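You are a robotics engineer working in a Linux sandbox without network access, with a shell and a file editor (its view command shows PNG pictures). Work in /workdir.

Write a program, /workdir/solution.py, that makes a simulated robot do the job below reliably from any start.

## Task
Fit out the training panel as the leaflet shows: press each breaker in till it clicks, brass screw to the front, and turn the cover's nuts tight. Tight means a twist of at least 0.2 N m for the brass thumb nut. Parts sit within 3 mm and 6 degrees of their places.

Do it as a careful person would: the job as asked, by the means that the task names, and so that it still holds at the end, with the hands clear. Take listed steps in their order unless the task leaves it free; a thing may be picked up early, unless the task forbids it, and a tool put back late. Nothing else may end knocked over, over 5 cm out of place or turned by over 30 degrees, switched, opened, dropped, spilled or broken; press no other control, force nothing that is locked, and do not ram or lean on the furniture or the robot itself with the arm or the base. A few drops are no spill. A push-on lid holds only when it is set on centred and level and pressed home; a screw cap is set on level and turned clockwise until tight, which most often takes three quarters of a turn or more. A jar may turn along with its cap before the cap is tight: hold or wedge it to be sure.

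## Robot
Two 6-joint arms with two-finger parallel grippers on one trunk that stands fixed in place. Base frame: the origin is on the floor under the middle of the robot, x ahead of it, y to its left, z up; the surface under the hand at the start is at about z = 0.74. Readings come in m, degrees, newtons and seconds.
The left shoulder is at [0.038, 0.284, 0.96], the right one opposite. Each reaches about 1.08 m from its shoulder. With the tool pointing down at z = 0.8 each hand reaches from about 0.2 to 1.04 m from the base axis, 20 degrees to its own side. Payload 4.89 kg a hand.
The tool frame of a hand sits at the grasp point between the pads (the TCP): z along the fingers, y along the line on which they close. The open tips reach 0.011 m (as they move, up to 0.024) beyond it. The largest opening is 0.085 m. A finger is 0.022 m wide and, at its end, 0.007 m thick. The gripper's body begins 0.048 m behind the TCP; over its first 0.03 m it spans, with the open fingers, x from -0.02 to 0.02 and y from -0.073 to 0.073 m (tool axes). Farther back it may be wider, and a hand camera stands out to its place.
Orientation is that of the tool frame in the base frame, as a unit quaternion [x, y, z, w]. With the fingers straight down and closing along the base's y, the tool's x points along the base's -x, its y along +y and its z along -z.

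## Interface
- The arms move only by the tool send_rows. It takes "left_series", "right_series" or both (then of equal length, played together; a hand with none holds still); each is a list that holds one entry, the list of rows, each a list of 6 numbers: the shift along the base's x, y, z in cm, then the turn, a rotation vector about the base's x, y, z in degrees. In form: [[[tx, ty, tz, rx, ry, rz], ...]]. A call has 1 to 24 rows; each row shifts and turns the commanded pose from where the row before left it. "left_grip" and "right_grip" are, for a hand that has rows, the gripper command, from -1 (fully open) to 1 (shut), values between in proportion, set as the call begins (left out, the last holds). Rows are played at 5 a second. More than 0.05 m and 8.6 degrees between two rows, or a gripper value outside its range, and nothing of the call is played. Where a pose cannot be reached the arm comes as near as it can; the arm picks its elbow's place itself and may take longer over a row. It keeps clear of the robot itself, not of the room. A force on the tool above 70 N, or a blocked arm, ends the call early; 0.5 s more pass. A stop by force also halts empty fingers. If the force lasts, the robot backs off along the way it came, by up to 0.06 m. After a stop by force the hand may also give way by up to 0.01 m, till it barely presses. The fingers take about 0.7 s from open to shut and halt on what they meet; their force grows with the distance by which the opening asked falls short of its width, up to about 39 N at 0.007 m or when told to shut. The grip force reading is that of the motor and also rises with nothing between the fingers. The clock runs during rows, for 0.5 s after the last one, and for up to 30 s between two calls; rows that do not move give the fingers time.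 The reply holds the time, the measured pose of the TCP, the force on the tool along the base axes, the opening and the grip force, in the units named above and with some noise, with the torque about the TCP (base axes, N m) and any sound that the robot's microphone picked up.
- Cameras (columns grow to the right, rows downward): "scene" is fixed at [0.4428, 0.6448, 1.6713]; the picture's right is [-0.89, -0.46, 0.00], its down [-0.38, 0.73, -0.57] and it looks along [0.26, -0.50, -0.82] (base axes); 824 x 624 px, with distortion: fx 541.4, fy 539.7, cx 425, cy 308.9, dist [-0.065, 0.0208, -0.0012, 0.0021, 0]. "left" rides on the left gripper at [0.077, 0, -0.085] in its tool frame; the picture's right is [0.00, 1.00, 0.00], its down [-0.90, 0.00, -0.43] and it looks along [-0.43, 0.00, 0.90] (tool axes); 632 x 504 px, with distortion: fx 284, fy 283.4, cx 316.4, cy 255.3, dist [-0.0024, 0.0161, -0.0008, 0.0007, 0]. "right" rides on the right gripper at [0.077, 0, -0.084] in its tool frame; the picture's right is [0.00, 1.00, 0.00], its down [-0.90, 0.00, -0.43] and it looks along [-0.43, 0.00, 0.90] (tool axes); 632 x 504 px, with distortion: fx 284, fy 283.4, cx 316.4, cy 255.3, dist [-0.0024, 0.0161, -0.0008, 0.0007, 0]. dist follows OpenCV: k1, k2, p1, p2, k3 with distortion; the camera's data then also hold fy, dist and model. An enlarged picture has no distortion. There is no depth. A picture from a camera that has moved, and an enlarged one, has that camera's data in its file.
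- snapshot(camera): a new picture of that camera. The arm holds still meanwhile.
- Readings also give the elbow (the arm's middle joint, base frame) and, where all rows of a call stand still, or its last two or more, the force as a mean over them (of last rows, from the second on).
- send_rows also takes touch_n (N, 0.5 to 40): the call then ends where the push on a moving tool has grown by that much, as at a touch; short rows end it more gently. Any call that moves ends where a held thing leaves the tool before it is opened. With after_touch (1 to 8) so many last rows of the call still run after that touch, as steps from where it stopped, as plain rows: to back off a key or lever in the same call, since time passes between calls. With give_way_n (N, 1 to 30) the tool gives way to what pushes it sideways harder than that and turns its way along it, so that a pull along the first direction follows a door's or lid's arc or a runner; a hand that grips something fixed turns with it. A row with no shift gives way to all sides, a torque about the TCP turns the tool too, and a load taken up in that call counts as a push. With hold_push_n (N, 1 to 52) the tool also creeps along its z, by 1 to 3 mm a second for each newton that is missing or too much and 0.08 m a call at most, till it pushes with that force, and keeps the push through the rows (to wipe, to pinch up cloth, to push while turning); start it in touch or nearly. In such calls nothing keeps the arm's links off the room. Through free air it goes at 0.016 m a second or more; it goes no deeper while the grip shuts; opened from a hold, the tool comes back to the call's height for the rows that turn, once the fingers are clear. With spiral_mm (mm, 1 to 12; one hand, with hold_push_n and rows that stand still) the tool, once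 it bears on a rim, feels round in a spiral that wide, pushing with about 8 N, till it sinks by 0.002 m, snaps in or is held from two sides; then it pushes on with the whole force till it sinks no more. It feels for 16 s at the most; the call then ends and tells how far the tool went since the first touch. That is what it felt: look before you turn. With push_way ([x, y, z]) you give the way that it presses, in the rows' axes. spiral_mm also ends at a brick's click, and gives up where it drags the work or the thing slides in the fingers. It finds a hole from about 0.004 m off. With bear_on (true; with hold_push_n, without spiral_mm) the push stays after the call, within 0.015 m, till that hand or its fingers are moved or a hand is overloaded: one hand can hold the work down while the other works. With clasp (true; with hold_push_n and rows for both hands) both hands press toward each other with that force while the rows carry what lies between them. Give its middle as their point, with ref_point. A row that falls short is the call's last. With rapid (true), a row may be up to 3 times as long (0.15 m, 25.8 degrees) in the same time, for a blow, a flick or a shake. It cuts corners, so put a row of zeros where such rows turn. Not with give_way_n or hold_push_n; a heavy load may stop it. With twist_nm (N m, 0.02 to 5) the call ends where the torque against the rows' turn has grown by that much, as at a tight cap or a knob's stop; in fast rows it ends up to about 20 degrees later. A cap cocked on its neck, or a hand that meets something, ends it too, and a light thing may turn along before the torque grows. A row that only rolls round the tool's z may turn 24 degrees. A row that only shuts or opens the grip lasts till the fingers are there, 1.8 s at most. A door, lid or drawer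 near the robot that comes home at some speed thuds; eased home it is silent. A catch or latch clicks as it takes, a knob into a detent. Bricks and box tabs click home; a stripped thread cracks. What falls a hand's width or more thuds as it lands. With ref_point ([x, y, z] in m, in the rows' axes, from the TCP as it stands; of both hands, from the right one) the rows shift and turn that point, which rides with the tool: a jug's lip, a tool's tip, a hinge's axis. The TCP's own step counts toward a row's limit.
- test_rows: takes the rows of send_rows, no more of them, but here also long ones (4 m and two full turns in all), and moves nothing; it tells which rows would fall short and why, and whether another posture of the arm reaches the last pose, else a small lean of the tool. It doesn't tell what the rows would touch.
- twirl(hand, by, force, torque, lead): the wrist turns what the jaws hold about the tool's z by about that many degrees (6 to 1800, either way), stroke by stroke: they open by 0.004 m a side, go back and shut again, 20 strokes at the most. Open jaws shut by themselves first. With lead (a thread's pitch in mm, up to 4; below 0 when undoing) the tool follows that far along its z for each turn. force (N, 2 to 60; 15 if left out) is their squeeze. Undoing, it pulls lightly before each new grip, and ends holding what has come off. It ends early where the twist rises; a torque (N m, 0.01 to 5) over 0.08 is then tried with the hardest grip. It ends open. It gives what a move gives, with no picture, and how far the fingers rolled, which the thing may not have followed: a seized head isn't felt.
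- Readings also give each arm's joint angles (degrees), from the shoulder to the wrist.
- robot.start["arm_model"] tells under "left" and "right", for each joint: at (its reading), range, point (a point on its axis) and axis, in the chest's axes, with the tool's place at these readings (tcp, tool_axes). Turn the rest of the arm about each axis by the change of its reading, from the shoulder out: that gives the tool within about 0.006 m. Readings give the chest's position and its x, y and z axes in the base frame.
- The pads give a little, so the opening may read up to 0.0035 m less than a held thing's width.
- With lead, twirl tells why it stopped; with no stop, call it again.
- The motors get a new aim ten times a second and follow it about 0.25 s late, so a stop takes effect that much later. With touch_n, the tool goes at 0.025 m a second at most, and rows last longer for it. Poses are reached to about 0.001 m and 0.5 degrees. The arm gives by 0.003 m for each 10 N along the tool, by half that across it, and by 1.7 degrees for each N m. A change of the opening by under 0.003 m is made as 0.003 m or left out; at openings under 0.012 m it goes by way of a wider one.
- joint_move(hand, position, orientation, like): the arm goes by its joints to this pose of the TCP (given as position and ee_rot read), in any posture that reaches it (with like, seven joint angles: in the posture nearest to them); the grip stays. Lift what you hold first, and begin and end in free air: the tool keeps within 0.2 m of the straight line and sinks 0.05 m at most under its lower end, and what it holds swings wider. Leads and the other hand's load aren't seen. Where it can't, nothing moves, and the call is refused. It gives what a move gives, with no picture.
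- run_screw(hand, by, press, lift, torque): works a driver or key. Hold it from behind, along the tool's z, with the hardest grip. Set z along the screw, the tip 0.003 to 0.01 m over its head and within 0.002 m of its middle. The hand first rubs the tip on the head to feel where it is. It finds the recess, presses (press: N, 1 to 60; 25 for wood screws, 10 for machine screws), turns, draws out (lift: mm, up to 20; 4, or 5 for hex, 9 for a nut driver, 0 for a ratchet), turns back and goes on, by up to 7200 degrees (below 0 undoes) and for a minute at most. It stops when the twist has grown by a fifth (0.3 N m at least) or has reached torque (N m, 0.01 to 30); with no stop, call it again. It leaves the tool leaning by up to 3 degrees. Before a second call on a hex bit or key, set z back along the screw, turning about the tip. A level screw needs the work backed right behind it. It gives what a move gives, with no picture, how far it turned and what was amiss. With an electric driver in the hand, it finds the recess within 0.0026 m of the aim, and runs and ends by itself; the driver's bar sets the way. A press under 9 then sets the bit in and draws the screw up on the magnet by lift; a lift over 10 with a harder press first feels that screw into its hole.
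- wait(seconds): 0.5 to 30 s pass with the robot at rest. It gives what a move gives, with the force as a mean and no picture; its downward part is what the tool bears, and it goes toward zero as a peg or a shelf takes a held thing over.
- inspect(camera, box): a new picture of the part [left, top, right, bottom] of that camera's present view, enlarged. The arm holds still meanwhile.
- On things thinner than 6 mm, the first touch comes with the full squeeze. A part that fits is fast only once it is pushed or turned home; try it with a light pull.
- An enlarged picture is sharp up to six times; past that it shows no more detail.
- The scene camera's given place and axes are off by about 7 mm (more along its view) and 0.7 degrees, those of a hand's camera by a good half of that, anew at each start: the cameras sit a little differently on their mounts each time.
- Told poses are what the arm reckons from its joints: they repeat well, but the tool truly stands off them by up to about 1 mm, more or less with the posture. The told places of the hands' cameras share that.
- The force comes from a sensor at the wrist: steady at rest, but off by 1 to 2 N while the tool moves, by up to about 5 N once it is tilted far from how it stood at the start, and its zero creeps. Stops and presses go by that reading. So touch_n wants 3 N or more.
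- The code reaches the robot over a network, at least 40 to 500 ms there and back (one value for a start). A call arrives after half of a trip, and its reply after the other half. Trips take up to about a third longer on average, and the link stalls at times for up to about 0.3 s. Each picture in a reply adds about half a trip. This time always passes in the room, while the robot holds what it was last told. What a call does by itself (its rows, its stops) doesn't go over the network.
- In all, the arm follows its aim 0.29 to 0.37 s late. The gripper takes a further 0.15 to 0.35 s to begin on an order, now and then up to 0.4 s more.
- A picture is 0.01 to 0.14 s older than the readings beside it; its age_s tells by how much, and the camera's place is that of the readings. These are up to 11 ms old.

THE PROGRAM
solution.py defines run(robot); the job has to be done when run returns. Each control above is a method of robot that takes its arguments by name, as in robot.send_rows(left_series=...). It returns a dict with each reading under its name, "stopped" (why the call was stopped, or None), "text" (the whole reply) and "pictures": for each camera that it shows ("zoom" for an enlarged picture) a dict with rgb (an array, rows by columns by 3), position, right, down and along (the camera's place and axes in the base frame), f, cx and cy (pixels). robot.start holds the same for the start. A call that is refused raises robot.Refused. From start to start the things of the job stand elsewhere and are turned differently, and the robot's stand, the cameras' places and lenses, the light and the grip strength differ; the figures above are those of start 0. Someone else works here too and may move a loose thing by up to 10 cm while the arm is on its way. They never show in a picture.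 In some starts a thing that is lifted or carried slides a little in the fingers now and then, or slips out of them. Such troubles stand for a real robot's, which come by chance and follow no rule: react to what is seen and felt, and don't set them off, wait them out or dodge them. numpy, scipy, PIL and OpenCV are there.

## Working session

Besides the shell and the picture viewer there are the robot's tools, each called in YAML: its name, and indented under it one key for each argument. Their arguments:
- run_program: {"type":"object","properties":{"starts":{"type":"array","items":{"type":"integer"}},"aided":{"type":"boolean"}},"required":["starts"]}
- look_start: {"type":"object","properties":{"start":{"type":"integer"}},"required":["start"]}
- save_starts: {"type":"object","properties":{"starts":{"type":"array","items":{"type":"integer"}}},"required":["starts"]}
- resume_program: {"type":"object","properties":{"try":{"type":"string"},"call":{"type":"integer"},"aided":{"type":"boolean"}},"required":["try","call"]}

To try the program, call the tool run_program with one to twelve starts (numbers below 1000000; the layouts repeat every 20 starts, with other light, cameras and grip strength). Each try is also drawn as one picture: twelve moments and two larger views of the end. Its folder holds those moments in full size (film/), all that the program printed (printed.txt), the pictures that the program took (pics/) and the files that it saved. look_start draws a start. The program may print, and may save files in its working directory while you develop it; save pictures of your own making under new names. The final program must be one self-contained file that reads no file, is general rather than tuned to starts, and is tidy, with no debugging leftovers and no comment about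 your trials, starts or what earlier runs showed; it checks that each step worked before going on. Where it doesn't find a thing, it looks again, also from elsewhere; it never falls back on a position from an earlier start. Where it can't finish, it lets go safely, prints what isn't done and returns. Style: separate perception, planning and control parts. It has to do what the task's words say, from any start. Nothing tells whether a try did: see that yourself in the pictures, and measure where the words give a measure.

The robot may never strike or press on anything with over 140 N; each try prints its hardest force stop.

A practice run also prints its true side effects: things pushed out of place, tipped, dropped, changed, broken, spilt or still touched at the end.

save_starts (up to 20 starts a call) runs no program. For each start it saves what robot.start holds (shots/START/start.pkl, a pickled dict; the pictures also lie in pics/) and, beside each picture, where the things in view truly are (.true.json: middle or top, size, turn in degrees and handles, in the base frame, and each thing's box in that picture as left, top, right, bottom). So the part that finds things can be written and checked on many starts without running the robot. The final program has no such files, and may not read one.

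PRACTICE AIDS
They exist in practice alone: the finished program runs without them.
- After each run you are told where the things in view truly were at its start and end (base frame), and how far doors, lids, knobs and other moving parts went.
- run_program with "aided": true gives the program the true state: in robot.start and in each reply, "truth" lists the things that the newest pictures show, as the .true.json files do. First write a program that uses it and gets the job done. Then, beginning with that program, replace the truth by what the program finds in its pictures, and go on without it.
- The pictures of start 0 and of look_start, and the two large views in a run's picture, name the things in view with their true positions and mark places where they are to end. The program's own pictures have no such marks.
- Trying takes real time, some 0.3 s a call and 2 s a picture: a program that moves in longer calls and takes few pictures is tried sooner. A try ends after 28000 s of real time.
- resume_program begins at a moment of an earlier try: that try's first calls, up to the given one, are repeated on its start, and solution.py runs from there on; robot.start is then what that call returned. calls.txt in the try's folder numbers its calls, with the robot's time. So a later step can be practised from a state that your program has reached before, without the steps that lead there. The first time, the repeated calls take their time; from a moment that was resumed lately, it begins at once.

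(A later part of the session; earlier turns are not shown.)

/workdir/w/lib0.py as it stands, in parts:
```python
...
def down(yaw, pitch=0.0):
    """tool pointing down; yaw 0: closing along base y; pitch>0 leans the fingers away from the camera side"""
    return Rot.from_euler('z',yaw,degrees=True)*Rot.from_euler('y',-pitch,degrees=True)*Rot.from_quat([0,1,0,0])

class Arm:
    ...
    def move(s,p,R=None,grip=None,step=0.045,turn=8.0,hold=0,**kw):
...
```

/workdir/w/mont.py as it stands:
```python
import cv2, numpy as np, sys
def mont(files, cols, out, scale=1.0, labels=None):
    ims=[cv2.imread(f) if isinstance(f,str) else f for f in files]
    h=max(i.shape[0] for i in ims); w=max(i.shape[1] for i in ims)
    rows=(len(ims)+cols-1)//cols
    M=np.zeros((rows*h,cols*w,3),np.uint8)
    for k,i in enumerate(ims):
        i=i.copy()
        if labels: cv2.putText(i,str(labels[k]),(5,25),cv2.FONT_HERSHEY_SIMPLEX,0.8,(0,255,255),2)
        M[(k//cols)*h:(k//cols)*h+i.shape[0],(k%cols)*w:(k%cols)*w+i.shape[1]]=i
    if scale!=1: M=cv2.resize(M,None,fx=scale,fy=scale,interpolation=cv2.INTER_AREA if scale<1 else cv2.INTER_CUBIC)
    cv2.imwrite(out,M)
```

View /workdir/w/a.png

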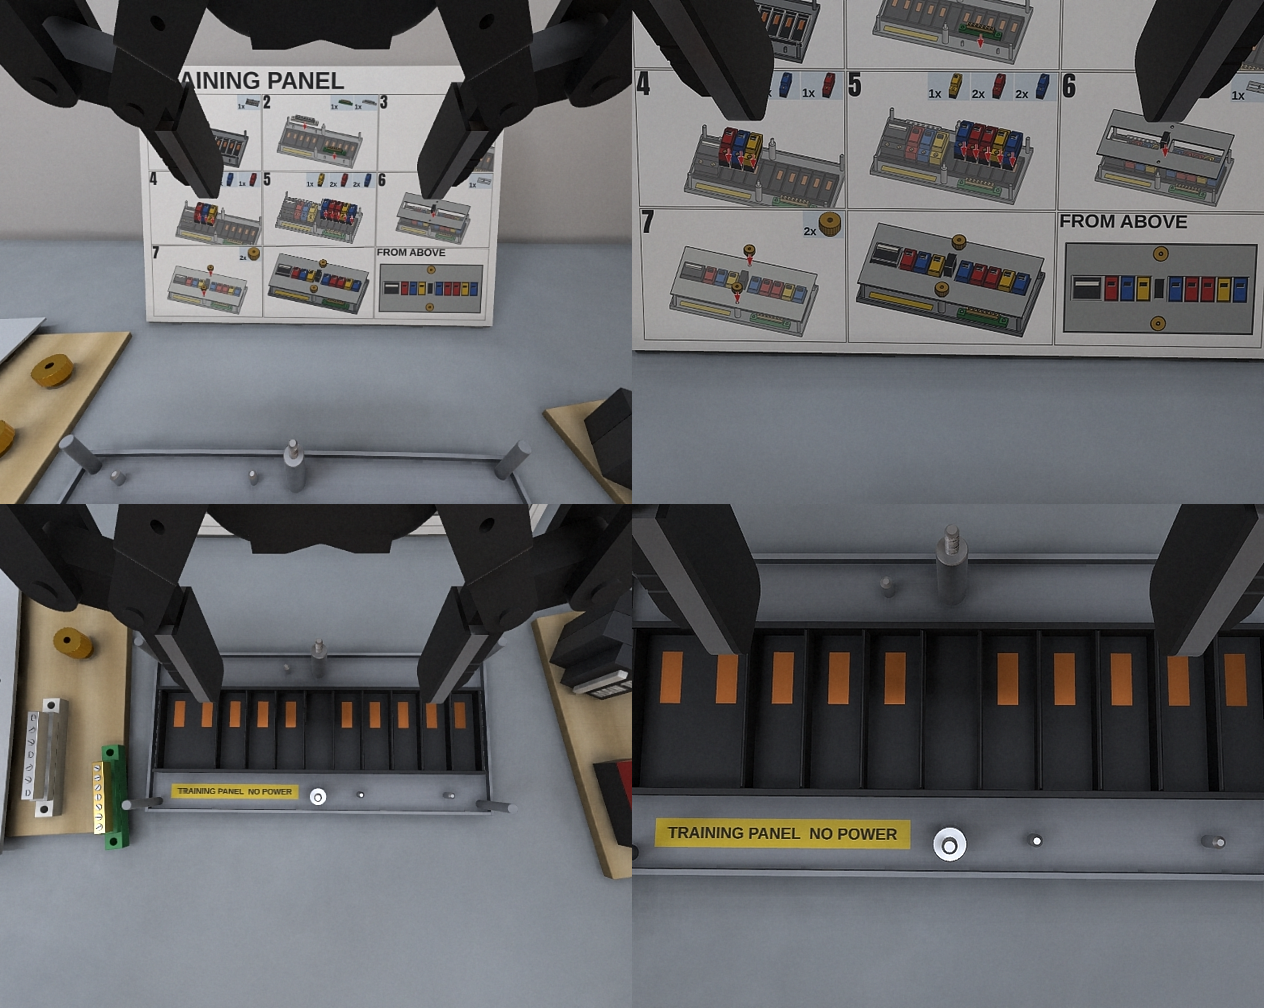

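View /workdir/w/b.png

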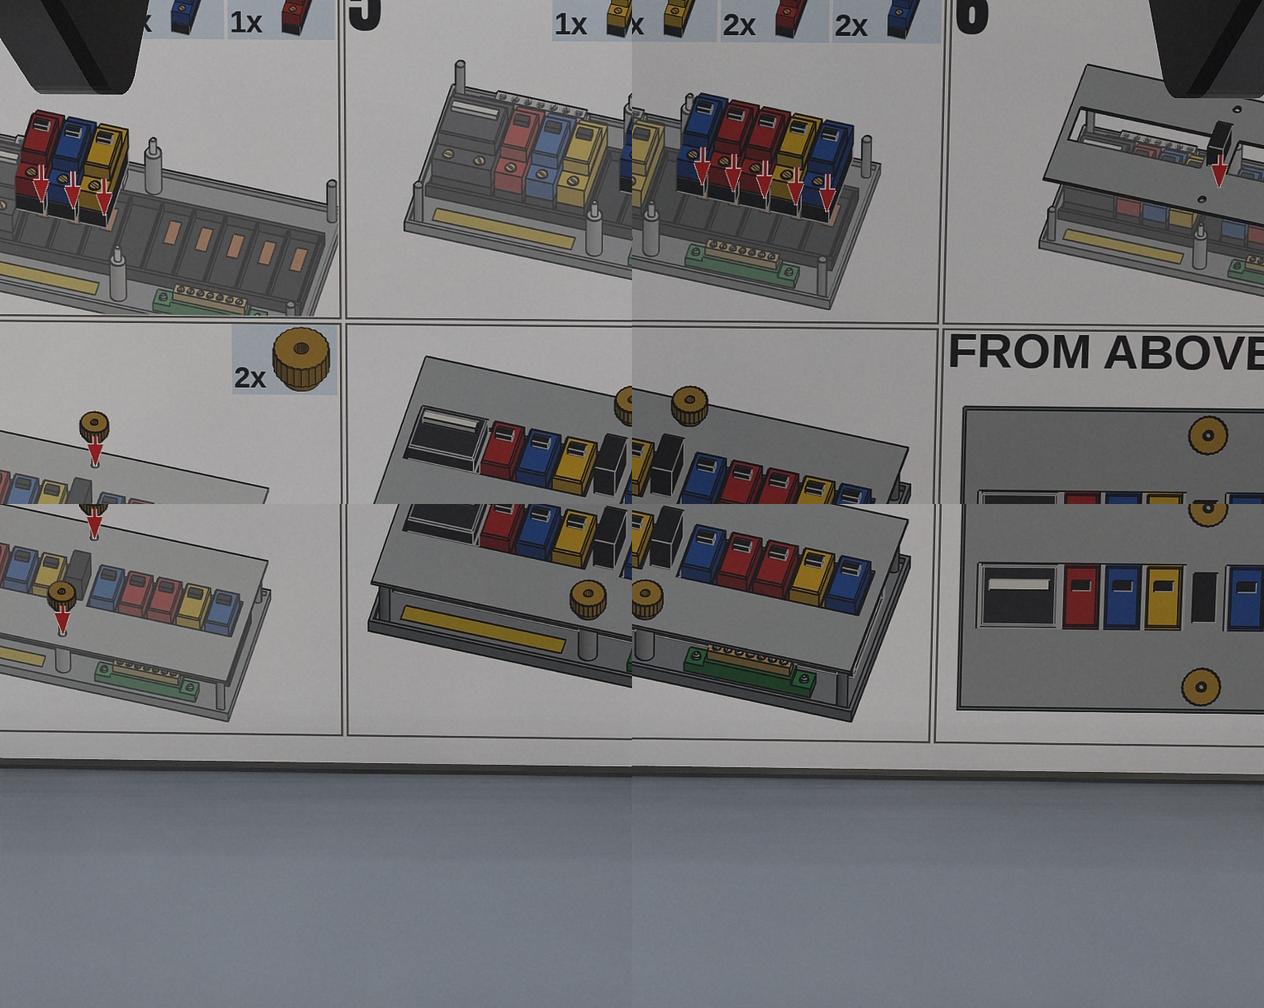

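```bash
cd /workdir; cat >> w/lib0.py <<'E'
CAM=np.array([0.077,0,-0.085])
def aim(pt,dist,yaw,pitch=0,row=150):
    """tool pose such that pt appears at the given picture row, at distance dist"""
    R=down(yaw,pitch)
    a=np.array([-0.43,0,0.903]); d=np.array([-0.903,0,-0.43])
    v=a+d*(row-255)/283.; v/=np.linalg.norm(v)
    return np.asarray(pt)-R.apply(CAM+v*dist),R
def zoom(robot,side,half=(160,128),row=150,col=316):
    return robot.inspect(camera=side,box=[int(col-half[0]),int(row-half[1]),int(col+half[0]),int(row+half[1])])
LOG=[]
def keep(tag,o,st):
    LOG.append((tag,{k:v for k,v in st['last'].items() if k not in('pictures',)},{k:v for k,v in o.items()}))
E
cat > w/e2.py <<'E'
def run(robot):
    st={'last':robot.start}
    L=Arm(robot,'left',st); Rr=Arm(robot,'right',st)
    def shot(A,tag,pt,dist,yaw,pitch,half):
        p,R=aim(pt,dist,yaw,pitch)
        o=A.move(p,R,hold=2); 
        print(tag,p.round(3),o['stopped'],o[A.side+'_position'],o[A.side+'_joint angles'])
        o=zoom(robot,A.side,(half,half*0.8)); keep(tag,o,st); print(o.keys())
    shot(L,'leaf',[0.93,0.055,0.875],0.40,0,35,185)
    P=[0.625,0.07,0.75]
    for yaw,pitch in ((0,0),(90,0),(170,0),(-90,0),(-45,-20),(0,-25),(0,25)):
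        shot(L,'panel',P,0.30,yaw,pitch,185)
    for pt in ([0.625,0.16,0.75],[0.625,-0.02,0.75]):
        shot(L,'panelc',pt,0.24,0,0,130)
        shot(L,'panelc',pt,0.28,0,40,110)
    for yaw,pitch in ((0,0),(90,0),(90,40),(0,40)):
        shot(L,'bars',[0.58,0.30,0.76],0.26,yaw,pitch,100)
    for yaw,pitch in ((0,0),(90,55)):
        shot(L,'nuts',[0.735,0.31,0.76],0.28,yaw,pitch,60)
    for yaw,pitch in ((90,0),(90,45),(0,45)):
        shot(L,'cover',[0.668,0.444,0.76],0.30,yaw,pitch,185)
    L.move([0.5,0.45,1.05],down(0))
    for yaw,pitch in ((0,0),(90,0),(0,45),(90,45),(-90,45)):
        shot(Rr,'brk',[0.64,-0.30,0.78],0.32,yaw,pitch,150)
    pickle.dump(LOG,open('log.pkl','wb'))
E
cat w/lib0.py w/e2.py > solution.py
```

```text
(no output)
```

run_program:
  starts: [3]

```text
start 3: the program ran to its end; ended at 65 s after 54 calls; force stops 0; side effects: none; picture: runs/003_start3/film.png
truly, at the start (base frame, m): training panel middle [0.625, 0.07, 0.776], turned -90.0 degrees; neutral bar middle [0.598, 0.329, 0.762], turned 2.0 degrees; ground bar middle [0.56, 0.265, 0.762], turned 7.0 degrees; panel cover middle [0.668, 0.444, 0.774], turned 2.0 degrees; main breaker middle [0.691, -0.199, 0.775], turned 152.0 degrees; twenty amp breaker middle [0.57, -0.262, 0.783], turned -79.0 degrees; fifteen amp breaker middle [0.706, -0.336, 0.783], turned -79.0 degrees; ground fault breaker middle [0.707, -0.397, 0.761], turned 152.0 degrees; fifteen amp breaker middle [0.696, -0.281, 0.783], turned -79.0 degrees; twenty amp breaker middle [0.589, -0.364, 0.783], turned -79.0 degrees; twenty amp breaker middle [0.56, -0.211, 0.783], turned -79.0 degrees; ground fault breaker middle [0.58, -0.313, 0.783], turned -79.0 degrees; fifteen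 amp breaker middle [0.599, -0.416, 0.783], turned -79.0 degrees; brass thumb nut middle [0.708, 0.311, 0.759], turned -88.0 degrees; brass thumb nut middle [0.767, 0.309, 0.759], turned -28.0 degrees; panel leaflet middle [0.938, 0.055, 0.873], turned -90.0 degrees
truly, at the end (base frame, m): training panel middle [0.625, 0.07, 0.776], turned -90.0 degrees; neutral bar middle [0.598, 0.329, 0.762], turned 2.0 degrees; ground bar middle [0.56, 0.265, 0.762], turned 7.0 degrees; panel cover middle [0.668, 0.444, 0.774], turned 2.0 degrees; main breaker middle [0.691, -0.199, 0.775], turned 152.0 degrees; twenty amp breaker middle [0.57, -0.262, 0.783], turned -79.0 degrees; fifteen amp breaker middle [0.706, -0.336, 0.783], turned -79.0 degrees; ground fault breaker middle [0.707, -0.397, 0.761], turned 152.0 degrees; fifteen amp breaker middle [0.696, -0.281, 0.783], turned -79.0 degrees; twenty amp breaker middle [0.589, -0.364, 0.783], turned -79.0 degrees; twenty amp breaker middle [0.56, -0.211, 0.783], turned -79.0 degrees; ground fault breaker middle [0.58, -0.313, 0.783], turned -79.0 degrees; fifteen amp breaker middle [0.599, -0.416, 0.783], turned -79.0 degrees; brass thumb nut middle [0.708, 0.311, 0.759], turned -88.0 degrees; brass thumb nut middle [0.767, 0.309, 0.759], turned -28.0 degrees; breaker board middle [0.64, -0.302, 0.744], turned -79.0 degrees
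ures'])
bars [0.58  0.354 0.934] None [0.7069, 0.3136, 0.9112] [-12.2, 48.4, 0.0, 57.4, 60.2, 64.0, 175.3]
dict_keys(['stopped', 'text', '3.16 times; it has an f, cx and cy of its own', 'pictures'])
bars [0.58  0.229 0.928] None [0.7059, 0.3131, 0.9112] [-12.1, 48.3, 0.0, 57.6, 60.3, 63.9, 175.2]
dict_keys(['stopped', 'text', '3.16 times; it has an f, cx and cy of its own', 'pictures'])
bars [0.509 0.3   0.928] None [0.6357, 0.3835, 0.9116] [2.6, 41.5, 0.0, 70.4, 69.0, 120.6, 123.4]
dict_keys(['stopped', 'text', '3.16 times; it has an f, cx and cy of its own', 'pictures'])
nuts [0.787 0.31  0.954] None [0.7406, 0.3878, 0.9207] [1.9, 78.0, 0.0, 1.9, 22.7, 121.0, 122.2]
dict_keys(['stopped', 'text', '5.26 times; it has an f, cx and cy of its own', 'pictures'])
nuts [0.735 0.181 0.914] None [0.7323, 0.3732, 0.916] [1.6, 77.9, 0.0, 1.9, 22.8, 116.0, 132.3]
dict_keys(['stopped', 'text', '5.26 times; it has an f, cx and cy of its own', 'pictures'])
cover [0.668 0.494 0.974] None [0.6642, 0.687, 0.9758] [-30.2, 60.7, 0.0, 23.4, 36.9, 104.6, 67.7]
dict_keys(['stopped', 'text', '1.71 times; it has an f, cx and cy of its own', 'pictures'])
cover [0.668 0.328 0.947] None [0.665, 0.5205, 0.9489] [-10.7, 49.6, 0.0, 51.4, 51.3, 119.9, 115.0]
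dict_keys(['stopped', 'text', '1.71 times; it has an f, cx and cy of its own', 'pictures'])
cover [0.552 0.444 0.947] None [0.5986, 0.5866, 0.9487] [-10.5, 23.8, 0.0, 107.7, 129.3, 145.7, 50.6]
dict_keys(['stopped', 'text', '1.71 times; it has an f, cx and cy of its own', 'pictures'])
brk [ 0.689 -0.3    1.014] None [0.6887, -0.3, 1.0132] [-1.3, 20.3, 0.0, 85.0, 105.3, 90.0, -1.3]
dict_keys(['stopped', 'text', '2.11 times; it has an f, cx and cy of its own', 'pictures'])
brk [ 0.64  -0.251  1.014] None [0.6407, -0.2525, 1.0138] [3.3, 15.5, 0.0, 91.4, 107.0, 90.0, -86.5]
dict_keys(['stopped', 'text', '2.11 times; it has an f, cx and cy of its own', 'pictures'])
brk [ 0.509 -0.3    0.98 ] None [0.5087, -0.3005, 0.9801] [-3.0, -6.7, 0.0, 147.2, 185.7, 87.8, -2.0]
dict_keys(['stopped', 'text', '2.11 times; it has an f, cx and cy of its own', 'pictures'])
brk [ 0.64  -0.431  0.98 ] None [0.6396, -0.4306, 0.9799] [-30.3, 20.1, 0.0, 94.6, 88.1, 52.1, -129.6]
dict_keys(['stopped', 'text', '2.11 times; it has an f, cx and cy of its own', 'pictures'])
brk [ 0.64  -0.169  0.98 ] None [0.6401, -0.1693, 0.9797] [25.3, 34.4, 0.0, 73.5, 84.7, 129.9, 123.9]
dict_keys(['stopped', 'text', '2.11 times; it has an f, cx and cy of its own', 'pictures'])
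```

```bash
cd /workdir; grep -v dict_keys runs/003_start3/printed.txt | head -16; ls runs/003_start3 runs/003_start3/pics | tr '\n' ' '; cd w;  python3 -c "
from mont import *
import pickle
L=pickle.load(open('../runs/003_start3/log.pkl','rb'))
ims=[l[2]['pictures']['zoom']['rgb'][::-1,::-1,::-1] for l in L]
mont([ims[i] for i in (0,1,8,9,10,11)],2,'a.png')
mont([ims[i] for i in (12,13,21,23,24,25)],2,'b.png')
"
```

```text
leaf [0.784 0.055 1.155] None [0.7838, 0.0545, 1.1556] [20.8, 28.5, 0.0, 66.4, 127.8, 101.6, 17.3]
panel [0.675 0.07  0.964] None [0.6749, 0.0693, 0.9638] [18.8, 31.3, 0.0, 76.0, 107.3, 89.9, 18.8]
panel [0.625 0.12  0.964] None [0.6248, 0.1198, 0.964] [16.0, 22.5, 0.0, 89.5, 111.9, 90.2, 106.0]
panel [0.575 0.079 0.964] None [0.5843, 0.0864, 0.9638] [20.0, 20.1, 0.0, 92.9, 113.0, 90.1, 175.6]
panel [0.625 0.02  0.964] None [0.5854, 0.0873, 0.9638] [19.9, 20.2, 0.0, 92.8, 113.0, 90.1, 175.5]
panel [ 0.71  -0.015  0.934] None [0.5862, 0.0876, 0.9639] [19.7, 20.3, 0.0, 92.5, 112.5, 89.7, 175.2]
panel [0.761 0.07  0.923] None [0.5877, 0.091, 0.9638] [19.4, 20.3, 0.0, 92.6, 112.5, 89.6, 175.4]
panel [0.58  0.07  0.965] None [0.5713, 0.0927, 0.9675] [20.1, 16.4, 0.0, 98.8, 119.6, 90.7, 175.1]
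panelc [0.681 0.16  0.904] None [0.6712, 0.1829, 0.9066] [8.1, 37.5, 0.0, 71.8, 88.9, 86.5, 162.8]
panelc [0.54  0.16  0.932] None [0.5308, 0.183, 0.9353] [13.7, 5.4, 0.0, 124.6, 149.1, 93.6, 168.1]
panelc [ 0.681 -0.02   0.904] None [0.6715, 0.0025, 0.9066] [21.2, 49.0, 0.0, 51.8, 81.5, 81.9, 174.9]
panelc [ 0.54  -0.02   0.932] None [0.6539, 0.0045, 0.911] [22.0, 43.0, 0.0, 62.2, 91.1, 83.3, 175.2]
bars [0.634 0.3   0.934] None [0.7341, 0.2853, 0.9118] [-0.3, 76.2, 0.0, 1.8, 27.6, 89.0, 153.9]
bars [0.58  0.354 0.934] None [0.7069, 0.3136, 0.9112] [-12.2, 48.4, 0.0, 57.4, 60.2, 64.0, 175.3]
bars [0.58  0.229 0.928] None [0.7059, 0.3131, 0.9112] [-12.1, 48.3, 0.0, 57.6, 60.3, 63.9, 175.2]
bars [0.509 0.3   0.928] None [0.6357, 0.3835, 0.9116] [2.6, 41.5, 0.0, 70.4, 69.0, 120.6, 123.4]
runs/003_start3: calls.txt film film.png log.pkl pics printed.txt solution.py  runs/003_start3/pics: 000_left.json 000_left.png 000_right.json 000_right.png 000_scene.json 000_scene.png 002_zoom.json 002_zoom.png 004_zoom.json 004_zoom.png 007_zoom.json 007_zoom.png 009_zoom.json 009_zoom.png 011_zoom.json 011_zoom.png 013_zoom.json 013_zoom.png 016_zoom.json 016_zoom.png 018_zoom.json 018_zoom.png 020_zoom.json 020_zoom.png 023_zoom.json 023_zoom.png 025_zoom.json 025_zoom.png 027_zoom.json 027_zoom.png 030_zoom.json 030_zoom.png 032_zoom.json 032_zoom.png 034_zoom.json 034_zoom.png 037_zoom.json 037_zoom.png 039_zoom.json 039_zoom.png 041_zoom.json 041_zoom.png 044_zoom.json 044_zoom.png 046_zoom.json 046_zoom.png 048_zoom.json 048_zoom.png 052_zoom.json 052_zoom.png 055_zoom.json 055_zoom.png 057_zoom.json 057_zoom.png 060_zoom.json 060_zoom.png 064_zoom.json 064_zoom.png 
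```

View /workdir/w/a.png

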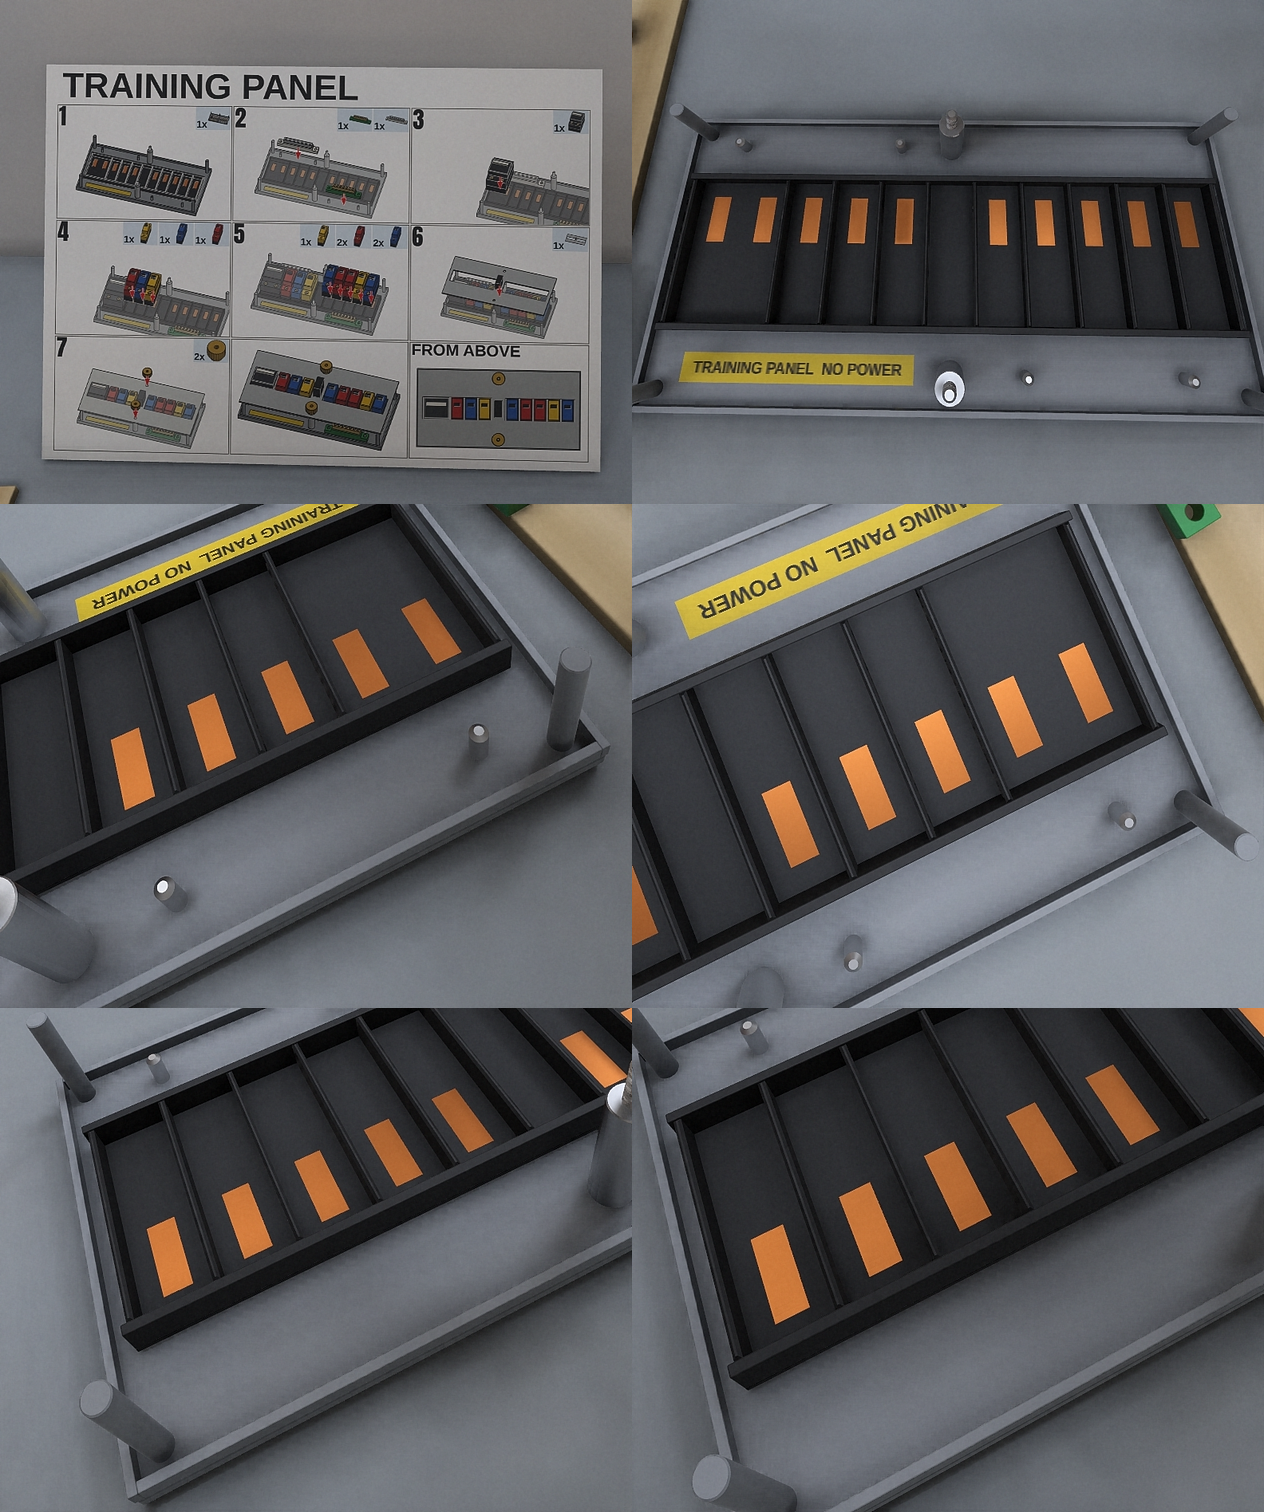

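View /workdir/w/b.png

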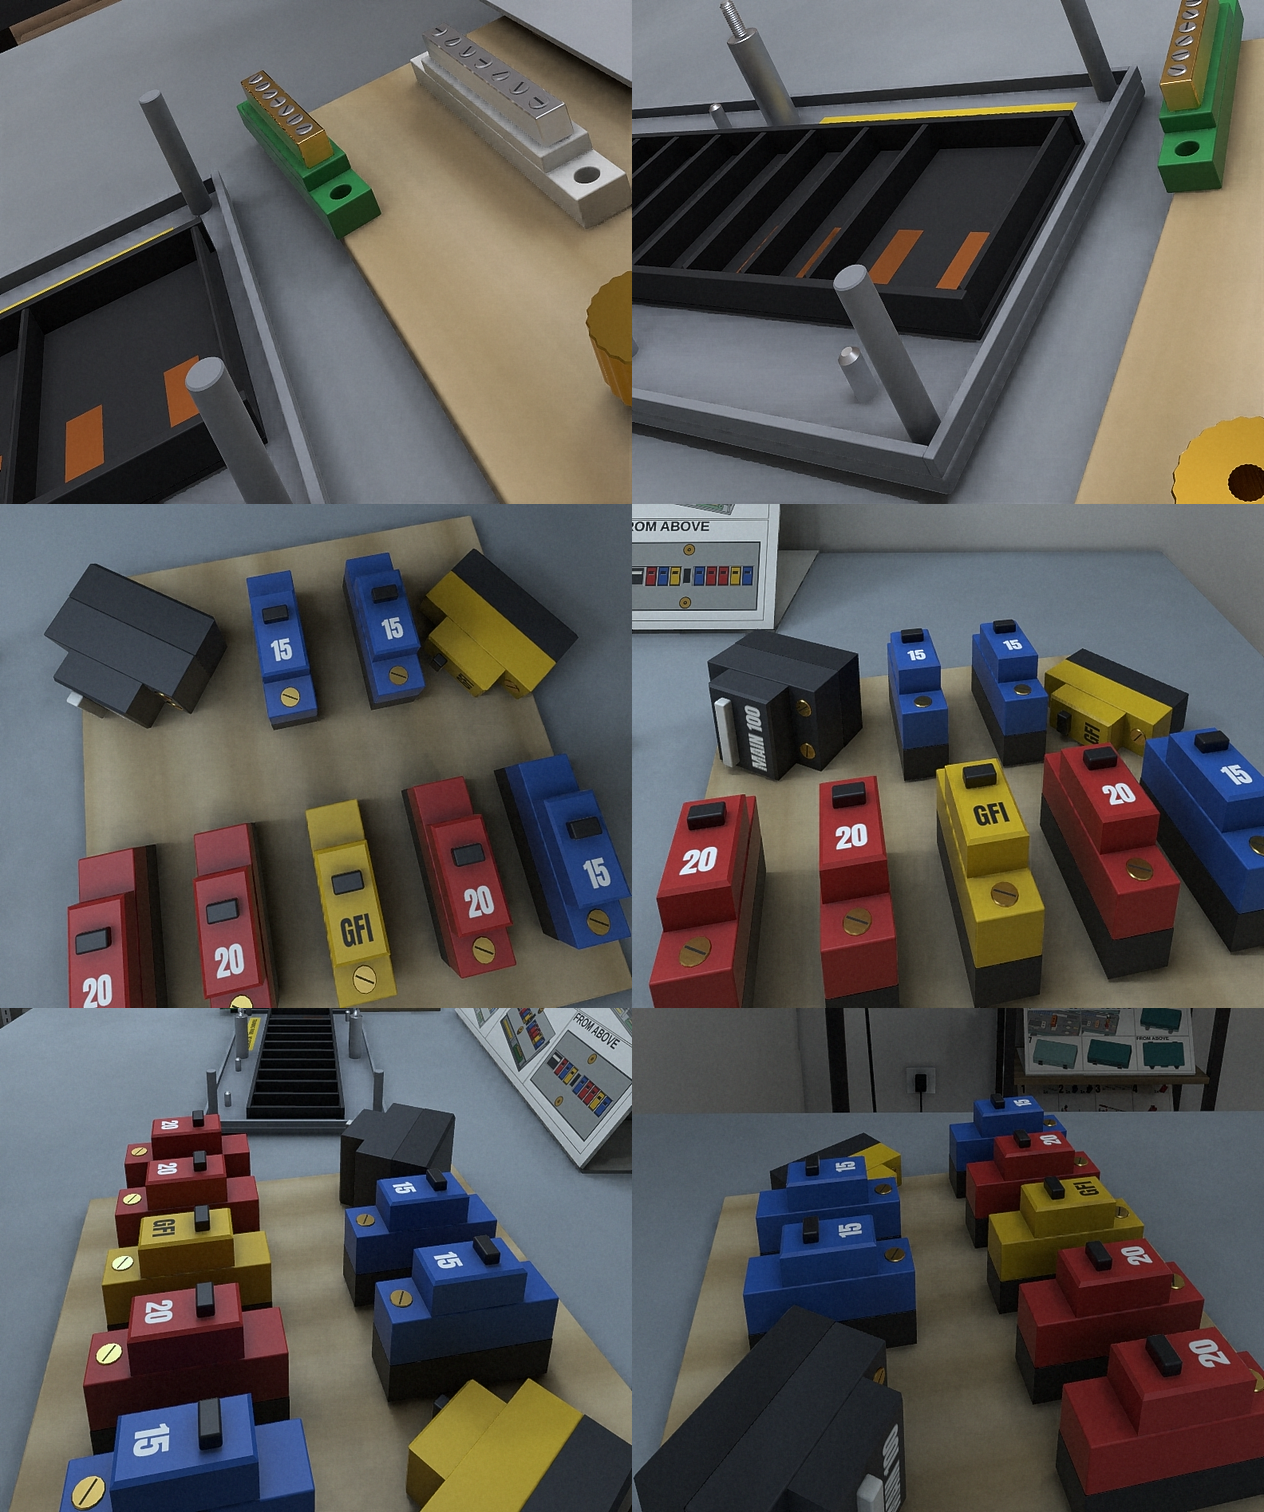

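```bash
cd /workdir
cat > w/lib1.py <<'E'
import numpy as np, cv2, pickle, time
from scipy.spatial.transform import Rotation as Rot

def rot(axis, degrees):
    v = np.eye(3)['xyz'.index(axis)] if isinstance(axis, str) else np.asarray(axis, float)
    return cv2.Rodrigues(v * np.radians(degrees))[0]
def rotvec(R):
    return Rot.from_matrix(R).as_rotvec()
def pose(R=np.eye(3), p=(0, 0, 0)):
    T = np.eye(4); T[:3, :3] = R; T[:3, 3] = p
    return T
def inv(T):
    return pose(T[:3, :3].T, -T[:3, :3].T @ T[:3, 3])
def apply(T, pts):
    return np.asarray(pts) @ T[:3, :3].T + T[:3, 3]
def down(yaw, pitch=0.0):
    return rot('z', yaw) @ rot('y', 180 - pitch)

class Kin:
    MOVING = [0, 1, 3, 4, 5, 6]
    def __init__(s, model, chest):
        j = s.MOVING
        s.at = np.array(model['at'])[j]
        s.range = np.array(model['range'])[j]
        s.point = apply(chest, np.array(model['point'])[j])
        ax = np.array(model['axis'])[j] @ chest[:3, :3].T
        s.axis = ax / np.linalg.norm(ax, axis=1)[:, None]
        s.tool = chest @ pose(Rot.from_matrix(np.array(model['tool_axes']).T).as_matrix(), model['tcp'])
    def fk(s, q):
        T = np.eye(4); pts = []; axes = []
        for p, a, d in zip(s.point, s.axis, q - s.at):
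            pts.append(apply(T, p)); axes.append(T[:3, :3] @ a)
            R = rot(a, d)
            T = T @ pose(R, p - R @ p)
        return T @ s.tool, np.array(pts), np.array(axes)
    def ik(s, T, seed=None):
        q = (s.at if seed is None else seed).copy()
        for it in range(40):
            F, pts, axes = s.fk(q)
            z = np.cross(F[:3, 2], T[:3, 2])
            e = np.r_[T[:3, 3] - F[:3, 3], z]
            if np.abs(e).max() < 1e-5: break
            J = np.vstack([np.cross(axes, F[:3, 3] - pts).T, (axes - np.outer(axes @ F[:3, 2], F[:3, 2])).T])[:, :5]
            d = np.degrees(np.linalg.solve(J.T @ J + 1e-6 * np.eye(5), J.T @ e))
            q[:5] += d * min(1, 20 / np.abs(d).max())
        else:
            return None
        q[5] = (q[5] + np.degrees(rotvec(T[:3, :3] @ F[:3, :3].T) @ axes[5]) + 180) % 360 - 180
        return q if np.all((q > s.range[:, 0] + 2) & (q < s.range[:, 1] - 2)) else None

class Arm:
    def __init__(s, robot, side, st):
        s.r = robot; s.side = side; s.st = st
        st0 = robot.start
        s.kin = Kin(MODEL(st0)[side], pose(np.array(st0['chest axes']).T, st0['chest position']))
        s.cmd = s.pose
    def read(s, k): return np.array(s.st['last'][s.side + '_' + k])
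    @property
    def pose(s): return pose(Rot.from_quat(s.read('ee_rot')).as_matrix(), s.read('position'))
    @property
    def q(s): return s.read('joint angles')[Kin.MOVING]
    def send(s, rows, grip=None, **kw):
        a = {s.side + '_series': [[list(map(float, r)) for r in rows]]}
        if grip is not None: a[s.side + '_grip'] = float(grip)
        o = s.r.send_rows(**a, **kw); s.st['last'] = o
        return o
    def move(s, T, grip=None, step=0.045, turn=8.0, hold=0, **kw):
        q0 = s.q; q1 = s.kin.ik(T, q0)
        if q1 is None: raise ValueError('unreachable')
        A = s.cmd
        n = int(max(1, np.ceil(np.linalg.norm(T[:3, 3] - A[:3, 3]) / step)))
        ts = np.linspace(0, 1, 13)
        Rs = [s.kin.fk(q0 + t * (q1 - q0))[0][:3, :3] for t in ts]
        worst = max(np.degrees(np.linalg.norm(rotvec(b @ a.T))) for a, b in zip(Rs, Rs[1:])) * 12
        n = int(max(n, np.ceil(worst / turn)))
        e0 = rotvec(A[:3, :3] @ Rs[0].T)
        way = [pose(Rot.from_rotvec(e0 * (1 - t)).as_matrix() @ s.kin.fk(q0 + t * (q1 - q0))[0][:3, :3], A[:3, 3] + t * (T[:3, 3] - A[:3, 3])) for t in np.linspace(0, 1, n + 1)]
        way[-1] = T
        rows = [np.r_[(b[:3, 3] - a[:3, 3]) * 100, np.degrees(rotvec(b[:3, :3] @ a[:3, :3].T))] for a, b in zip(way, way[1:])] + [np.zeros(6)] * hold
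        for i in range(0, len(rows), 24):
            o = s.send(rows[i:i + 24], grip, **kw)
            if o['stopped']:
                s.cmd = s.pose; return o
        s.cmd = T
        if np.linalg.norm(s.pose[:3, 3] - T[:3, 3]) > 0.004: print('short', o['text']); s.cmd = s.pose
        return o
    def err(s, T=None):
        T = s.cmd if T is None else T
        return np.r_[(s.pose[:3, 3] - T[:3, 3]) * 1000, np.degrees(rotvec(s.pose[:3, :3] @ T[:3, :3].T))].round(2)
def MODEL(st0):
    return st0['arm_model']
CAM=np.array([0.077,0,-0.085])
def aim(pt,dist,yaw,pitch=0,row=150):
    R=down(yaw,pitch)
    a=np.array([-0.43,0,0.903]); d=np.array([-0.903,0,-0.43])
    v=a+d*(row-255)/283.; v/=np.linalg.norm(v)
    return pose(R,np.asarray(pt)-R@(CAM+v*dist))
def zoom(robot,side,half=(160,128),row=150,col=316):
    return robot.inspect(camera=side,box=[int(col-half[0]),int(row-half[1]),int(col+half[0]),int(row+half[1])])
LOG=[]
def keep(tag,o,st):
    LOG.append((tag,{k:v for k,v in st['last'].items() if k not in('pictures',)},{k:v for k,v in o.items()}))
def thing(truth,name):
    return [t for t in truth if t['name']==name]
def tip(w): return np.sqrt(.0575**2-(w/2-.0057)**2)-.033
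def gcmd(w): return 1-2*w/0.085
E
cat > w/e2.py <<'E'
def run(robot):
    st={'last':robot.start}
    L=Arm(robot,'left',st); Rr=Arm(robot,'right',st)
    def shot(A,tag,pt,dist,yaw,pitch,half):
        T=aim(pt,dist,yaw,pitch)
        o=A.move(T,hold=2); 
        print(tag,yaw,pitch,A.err(),o['stopped'],A.q)
        o=zoom(robot,A.side,(half,half*0.8)); keep(tag,o,st)
    P=[0.625,0.07,0.75]
    for yaw,pitch in ((0,0),(70,0),(140,0),(-150,0),(-70,0),(-45,-20),(0,-25),(0,25),(90,35),(-90,35)):
        shot(L,'panel',P,0.30,yaw,pitch,185)
    for pt in ([0.625,0.16,0.75],[0.625,-0.02,0.75]):
        shot(L,'panelc',pt,0.24,0,0,130)
        shot(L,'panelc',pt,0.28,0,50,110)
    for yaw,pitch in ((0,0),(90,0),(90,50),(0,50)):
        shot(L,'bars',[0.58,0.30,0.76],0.28,yaw,pitch,95)
    for yaw,pitch in ((0,0),(90,55)):
        shot(L,'nuts',[0.735,0.31,0.76],0.28,yaw,pitch,60)
    for yaw,pitch in ((90,0),(-90,0),(90,45),(0,45)):
        shot(L,'cover',[0.668,0.444,0.76],0.30,yaw,pitch,185)
    for yaw,pitch in ((90,55),(0,55)):
        shot(L,'coverc',[0.668,0.444,0.77],0.30,yaw,pitch,70)
    T=pose(down(0),[0.55,0.45,1.0]); L.move(T); print(L.err())
    for k in range(3):
        L.send([[0]*6]*2); print('hold',L.err())
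    for d in (0.02,0.02,0.02,0.05,-0.05,-0.02,-0.02,0.1,-0.1):
        L.send([[d,d,0,0,0,d*5],[0]*6]); print('step',d,L.err())
    for g in (-0.5,0,0.3,0.6,0.8,1,-1):
        L.send([[0]*6],g); print('grip',g,L.read('opening'),L.read('gripper_force'),st['last']['clock'])
        if g in (0,1,-1): keep('fingers',robot.snapshot(camera='left'),st)
    for yaw,pitch in ((0,0),(90,0),(0,45),(90,45),(-90,45),(-90,0)):
        shot(Rr,'brk',[0.64,-0.30,0.78],0.32,yaw,pitch,170)
    for yaw,pitch in ((0,0),(90,0),(-90,0),(150,0),(0,30),(0,-20)):
        shot(Rr,'panelR',P,0.30,yaw,pitch,185)
    pickle.dump(LOG,open('log.pkl','wb'))
E
cat w/lib1.py w/e2.py > solution.py
```

```text
(no output)
```

run_program:
  starts: [3]

```text
start 3: the program crashed; ended at 183 s after 104 calls; force stops 0; side effects: none; picture: runs/004_start3/film.png
truly, at the start (base frame, m): training panel middle [0.625, 0.07, 0.776], turned -90.0 degrees; neutral bar middle [0.598, 0.329, 0.762], turned 2.0 degrees; ground bar middle [0.56, 0.265, 0.762], turned 7.0 degrees; panel cover middle [0.668, 0.444, 0.774], turned 2.0 degrees; main breaker middle [0.691, -0.199, 0.775], turned 152.0 degrees; twenty amp breaker middle [0.57, -0.262, 0.783], turned -79.0 degrees; fifteen amp breaker middle [0.706, -0.336, 0.783], turned -79.0 degrees; ground fault breaker middle [0.707, -0.397, 0.761], turned 152.0 degrees; fifteen amp breaker middle [0.696, -0.281, 0.783], turned -79.0 degrees; twenty amp breaker middle [0.589, -0.364, 0.783], turned -79.0 degrees; twenty amp breaker middle [0.56, -0.211, 0.783], turned -79.0 degrees; ground fault breaker middle [0.58, -0.313, 0.783], turned -79.0 degrees; fifteen amp breaker middle [0.599, -0.416, 0.783], turned -79.0 degrees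; brass thumb nut middle [0.708, 0.311, 0.759], turned -88.0 degrees; brass thumb nut middle [0.767, 0.309, 0.759], turned -28.0 degrees; panel leaflet middle [0.938, 0.055, 0.873], turned -90.0 degrees
truly, at the end (base frame, m): training panel middle [0.625, 0.07, 0.776], turned -90.0 degrees; neutral bar middle [0.598, 0.329, 0.762], turned 2.0 degrees; ground bar middle [0.56, 0.265, 0.762], turned 7.0 degrees; panel cover middle [0.668, 0.444, 0.774], turned 2.0 degrees; main breaker middle [0.691, -0.199, 0.775], turned 152.0 degrees; twenty amp breaker middle [0.57, -0.262, 0.783], turned -79.0 degrees; fifteen amp breaker middle [0.706, -0.336, 0.783], turned -79.0 degrees; fifteen amp breaker middle [0.696, -0.281, 0.783], turned -79.0 degrees; twenty amp breaker middle [0.56, -0.211, 0.783], turned -79.0 degrees; ground fault breaker middle [0.58, -0.313, 0.783], turned -79.0 degrees; brass thumb nut middle [0.708, 0.311, 0.759], turned -88.0 degrees; brass thumb nut middle [0.767, 0.309, 0.759], turned -28.0 degrees; cover board middle [0.67, 0.396, 0.749], turned -88.0 degrees; panel leaflet middle [0.938, 0.055, 0.873], turned -90.0 degrees; breaker board middle [0.64, -0.302, 0.744], turned -79.0 degrees
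6 116.9]
coverc 0 55 [ 0.19  1.1   1.27  0.21 -0.03 -0.15] None [-35.8   9.5 156.8 215.5  61.4 -22.7]
[-0.7   0.7   1.4  -0.23  0.11 -0.46]
hold [-0.8   0.9   1.1  -0.23  0.   -0.46]
hold [-0.8   0.9   1.1  -0.23  0.   -0.46]
hold [-0.8   0.9   1.1  -0.23  0.   -0.46]
step 0.02 [-0.1   1.    1.1  -0.23  0.    0.11]
step 0.02 [-0.1   1.    1.2  -0.23  0.    0.11]
step 0.02 [-0.1   1.    1.2  -0.23  0.    0.11]
step 0.05 [ 0.8   1.6   1.3  -0.23  0.    0.11]
step -0.05 [ 0.8   1.6   1.4  -0.23  0.    0.11]
step -0.02 [ 0.2   1.2   1.4  -0.23  0.    0.11]
step -0.02 [ 0.2   1.2   1.4  -0.23  0.    0.11]
step 0.1 [ 1.    1.8   1.2  -0.23  0.    0.57]
step -0.1 [ 0.1   1.5   1.5  -0.23  0.    0.11]
grip -0.5 0.0644 0.1 122.2
grip 0 0.0424 0.0 123.5
grip 0.3 0.0304 0.1 125.2
grip 0.6 0.0172 0.0 126.5
grip 0.8 0.0088 0.0 127.9
grip 1 0.0 35.0 129.2
grip -1 0.0852 0.0 131.1
brk 0 0 [ 0.19 -0.2  -0.13  0.   -0.11  0.  ] None [ -1.3  20.3  84.9 105.3  90.   -1.3]
brk 90 0 [ 1.   -0.61  0.07 -0.08 -0.08 -0.32] None [  3.3  15.6  91.3 107.   90.  -86.4]
brk 0 45 [-0.13 -0.7   0.32 -0.26  0.08  0.02] None [ -2.8  -6.7 147.  185.1  88.2  -2.2]
brk 90 45 [ 0.9  -0.73  0.62  0.23 -0.    0.  ] None [ -30.2   20.4   94.    87.5   52.2 -129.6]
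brk -90 45 [ 0.7  -1.07  0.42  0.03  0.02  0.26] None [ 25.2  34.2  73.8  85.1 129.9 123.4]
brk -90 0 [ 0.5  -1.69  0.77 -0.08 -0.24  0.16] None [ -6.3  12.8  94.7 107.8  90.1  83.5]
panelR 0 0 [-0.09 -0.6  -0.11 -0.23  0.    0.23] None [28.7 42.8 56.9 99.5 90.2 28.5]
panelR 90 0 [-0.3  -0.99  0.09 -0.08 -0.24 -0.32] None [ 33.9  41.8  58.6 100.6  90.2 -55.9]
panelR -90 0 [-0.4  -1.71 -0.01  0.   -0.   -0.16] None [ 27.   32.2  74.6 106.8  90.  117.1]
panelR 150 0 [-0.04 -2.75 -0.01 -0.11  0.03 -0.27] None [  34.    34.5   70.8  105.3   90.1 -115.8]
panelR 0 30 [-0.15 -3.3  -0.41 -0.22  0.09 -0.06] None [ 39.5  25.7  97.4 146.9 108.7  35.5]
Traceback (most recent call last):
  File "solution.py", line 140, in run
    shot(Rr,'panelR',P,0.30,yaw,pitch,185)
    ~~~~^^^^^^^^^^^^^^^^^^^^^^^^^^^^^^^^^^
  File "solution.py", line 112, in shot
    o=A.move(T,hold=2);
  File "solution.py", line 69, in move
    if q1 is None: raise ValueError('unreachable')
                   ^^^^^^^^^^^^^^^^^^^^^^^^^^^^^^^
ValueError: unreachable
```

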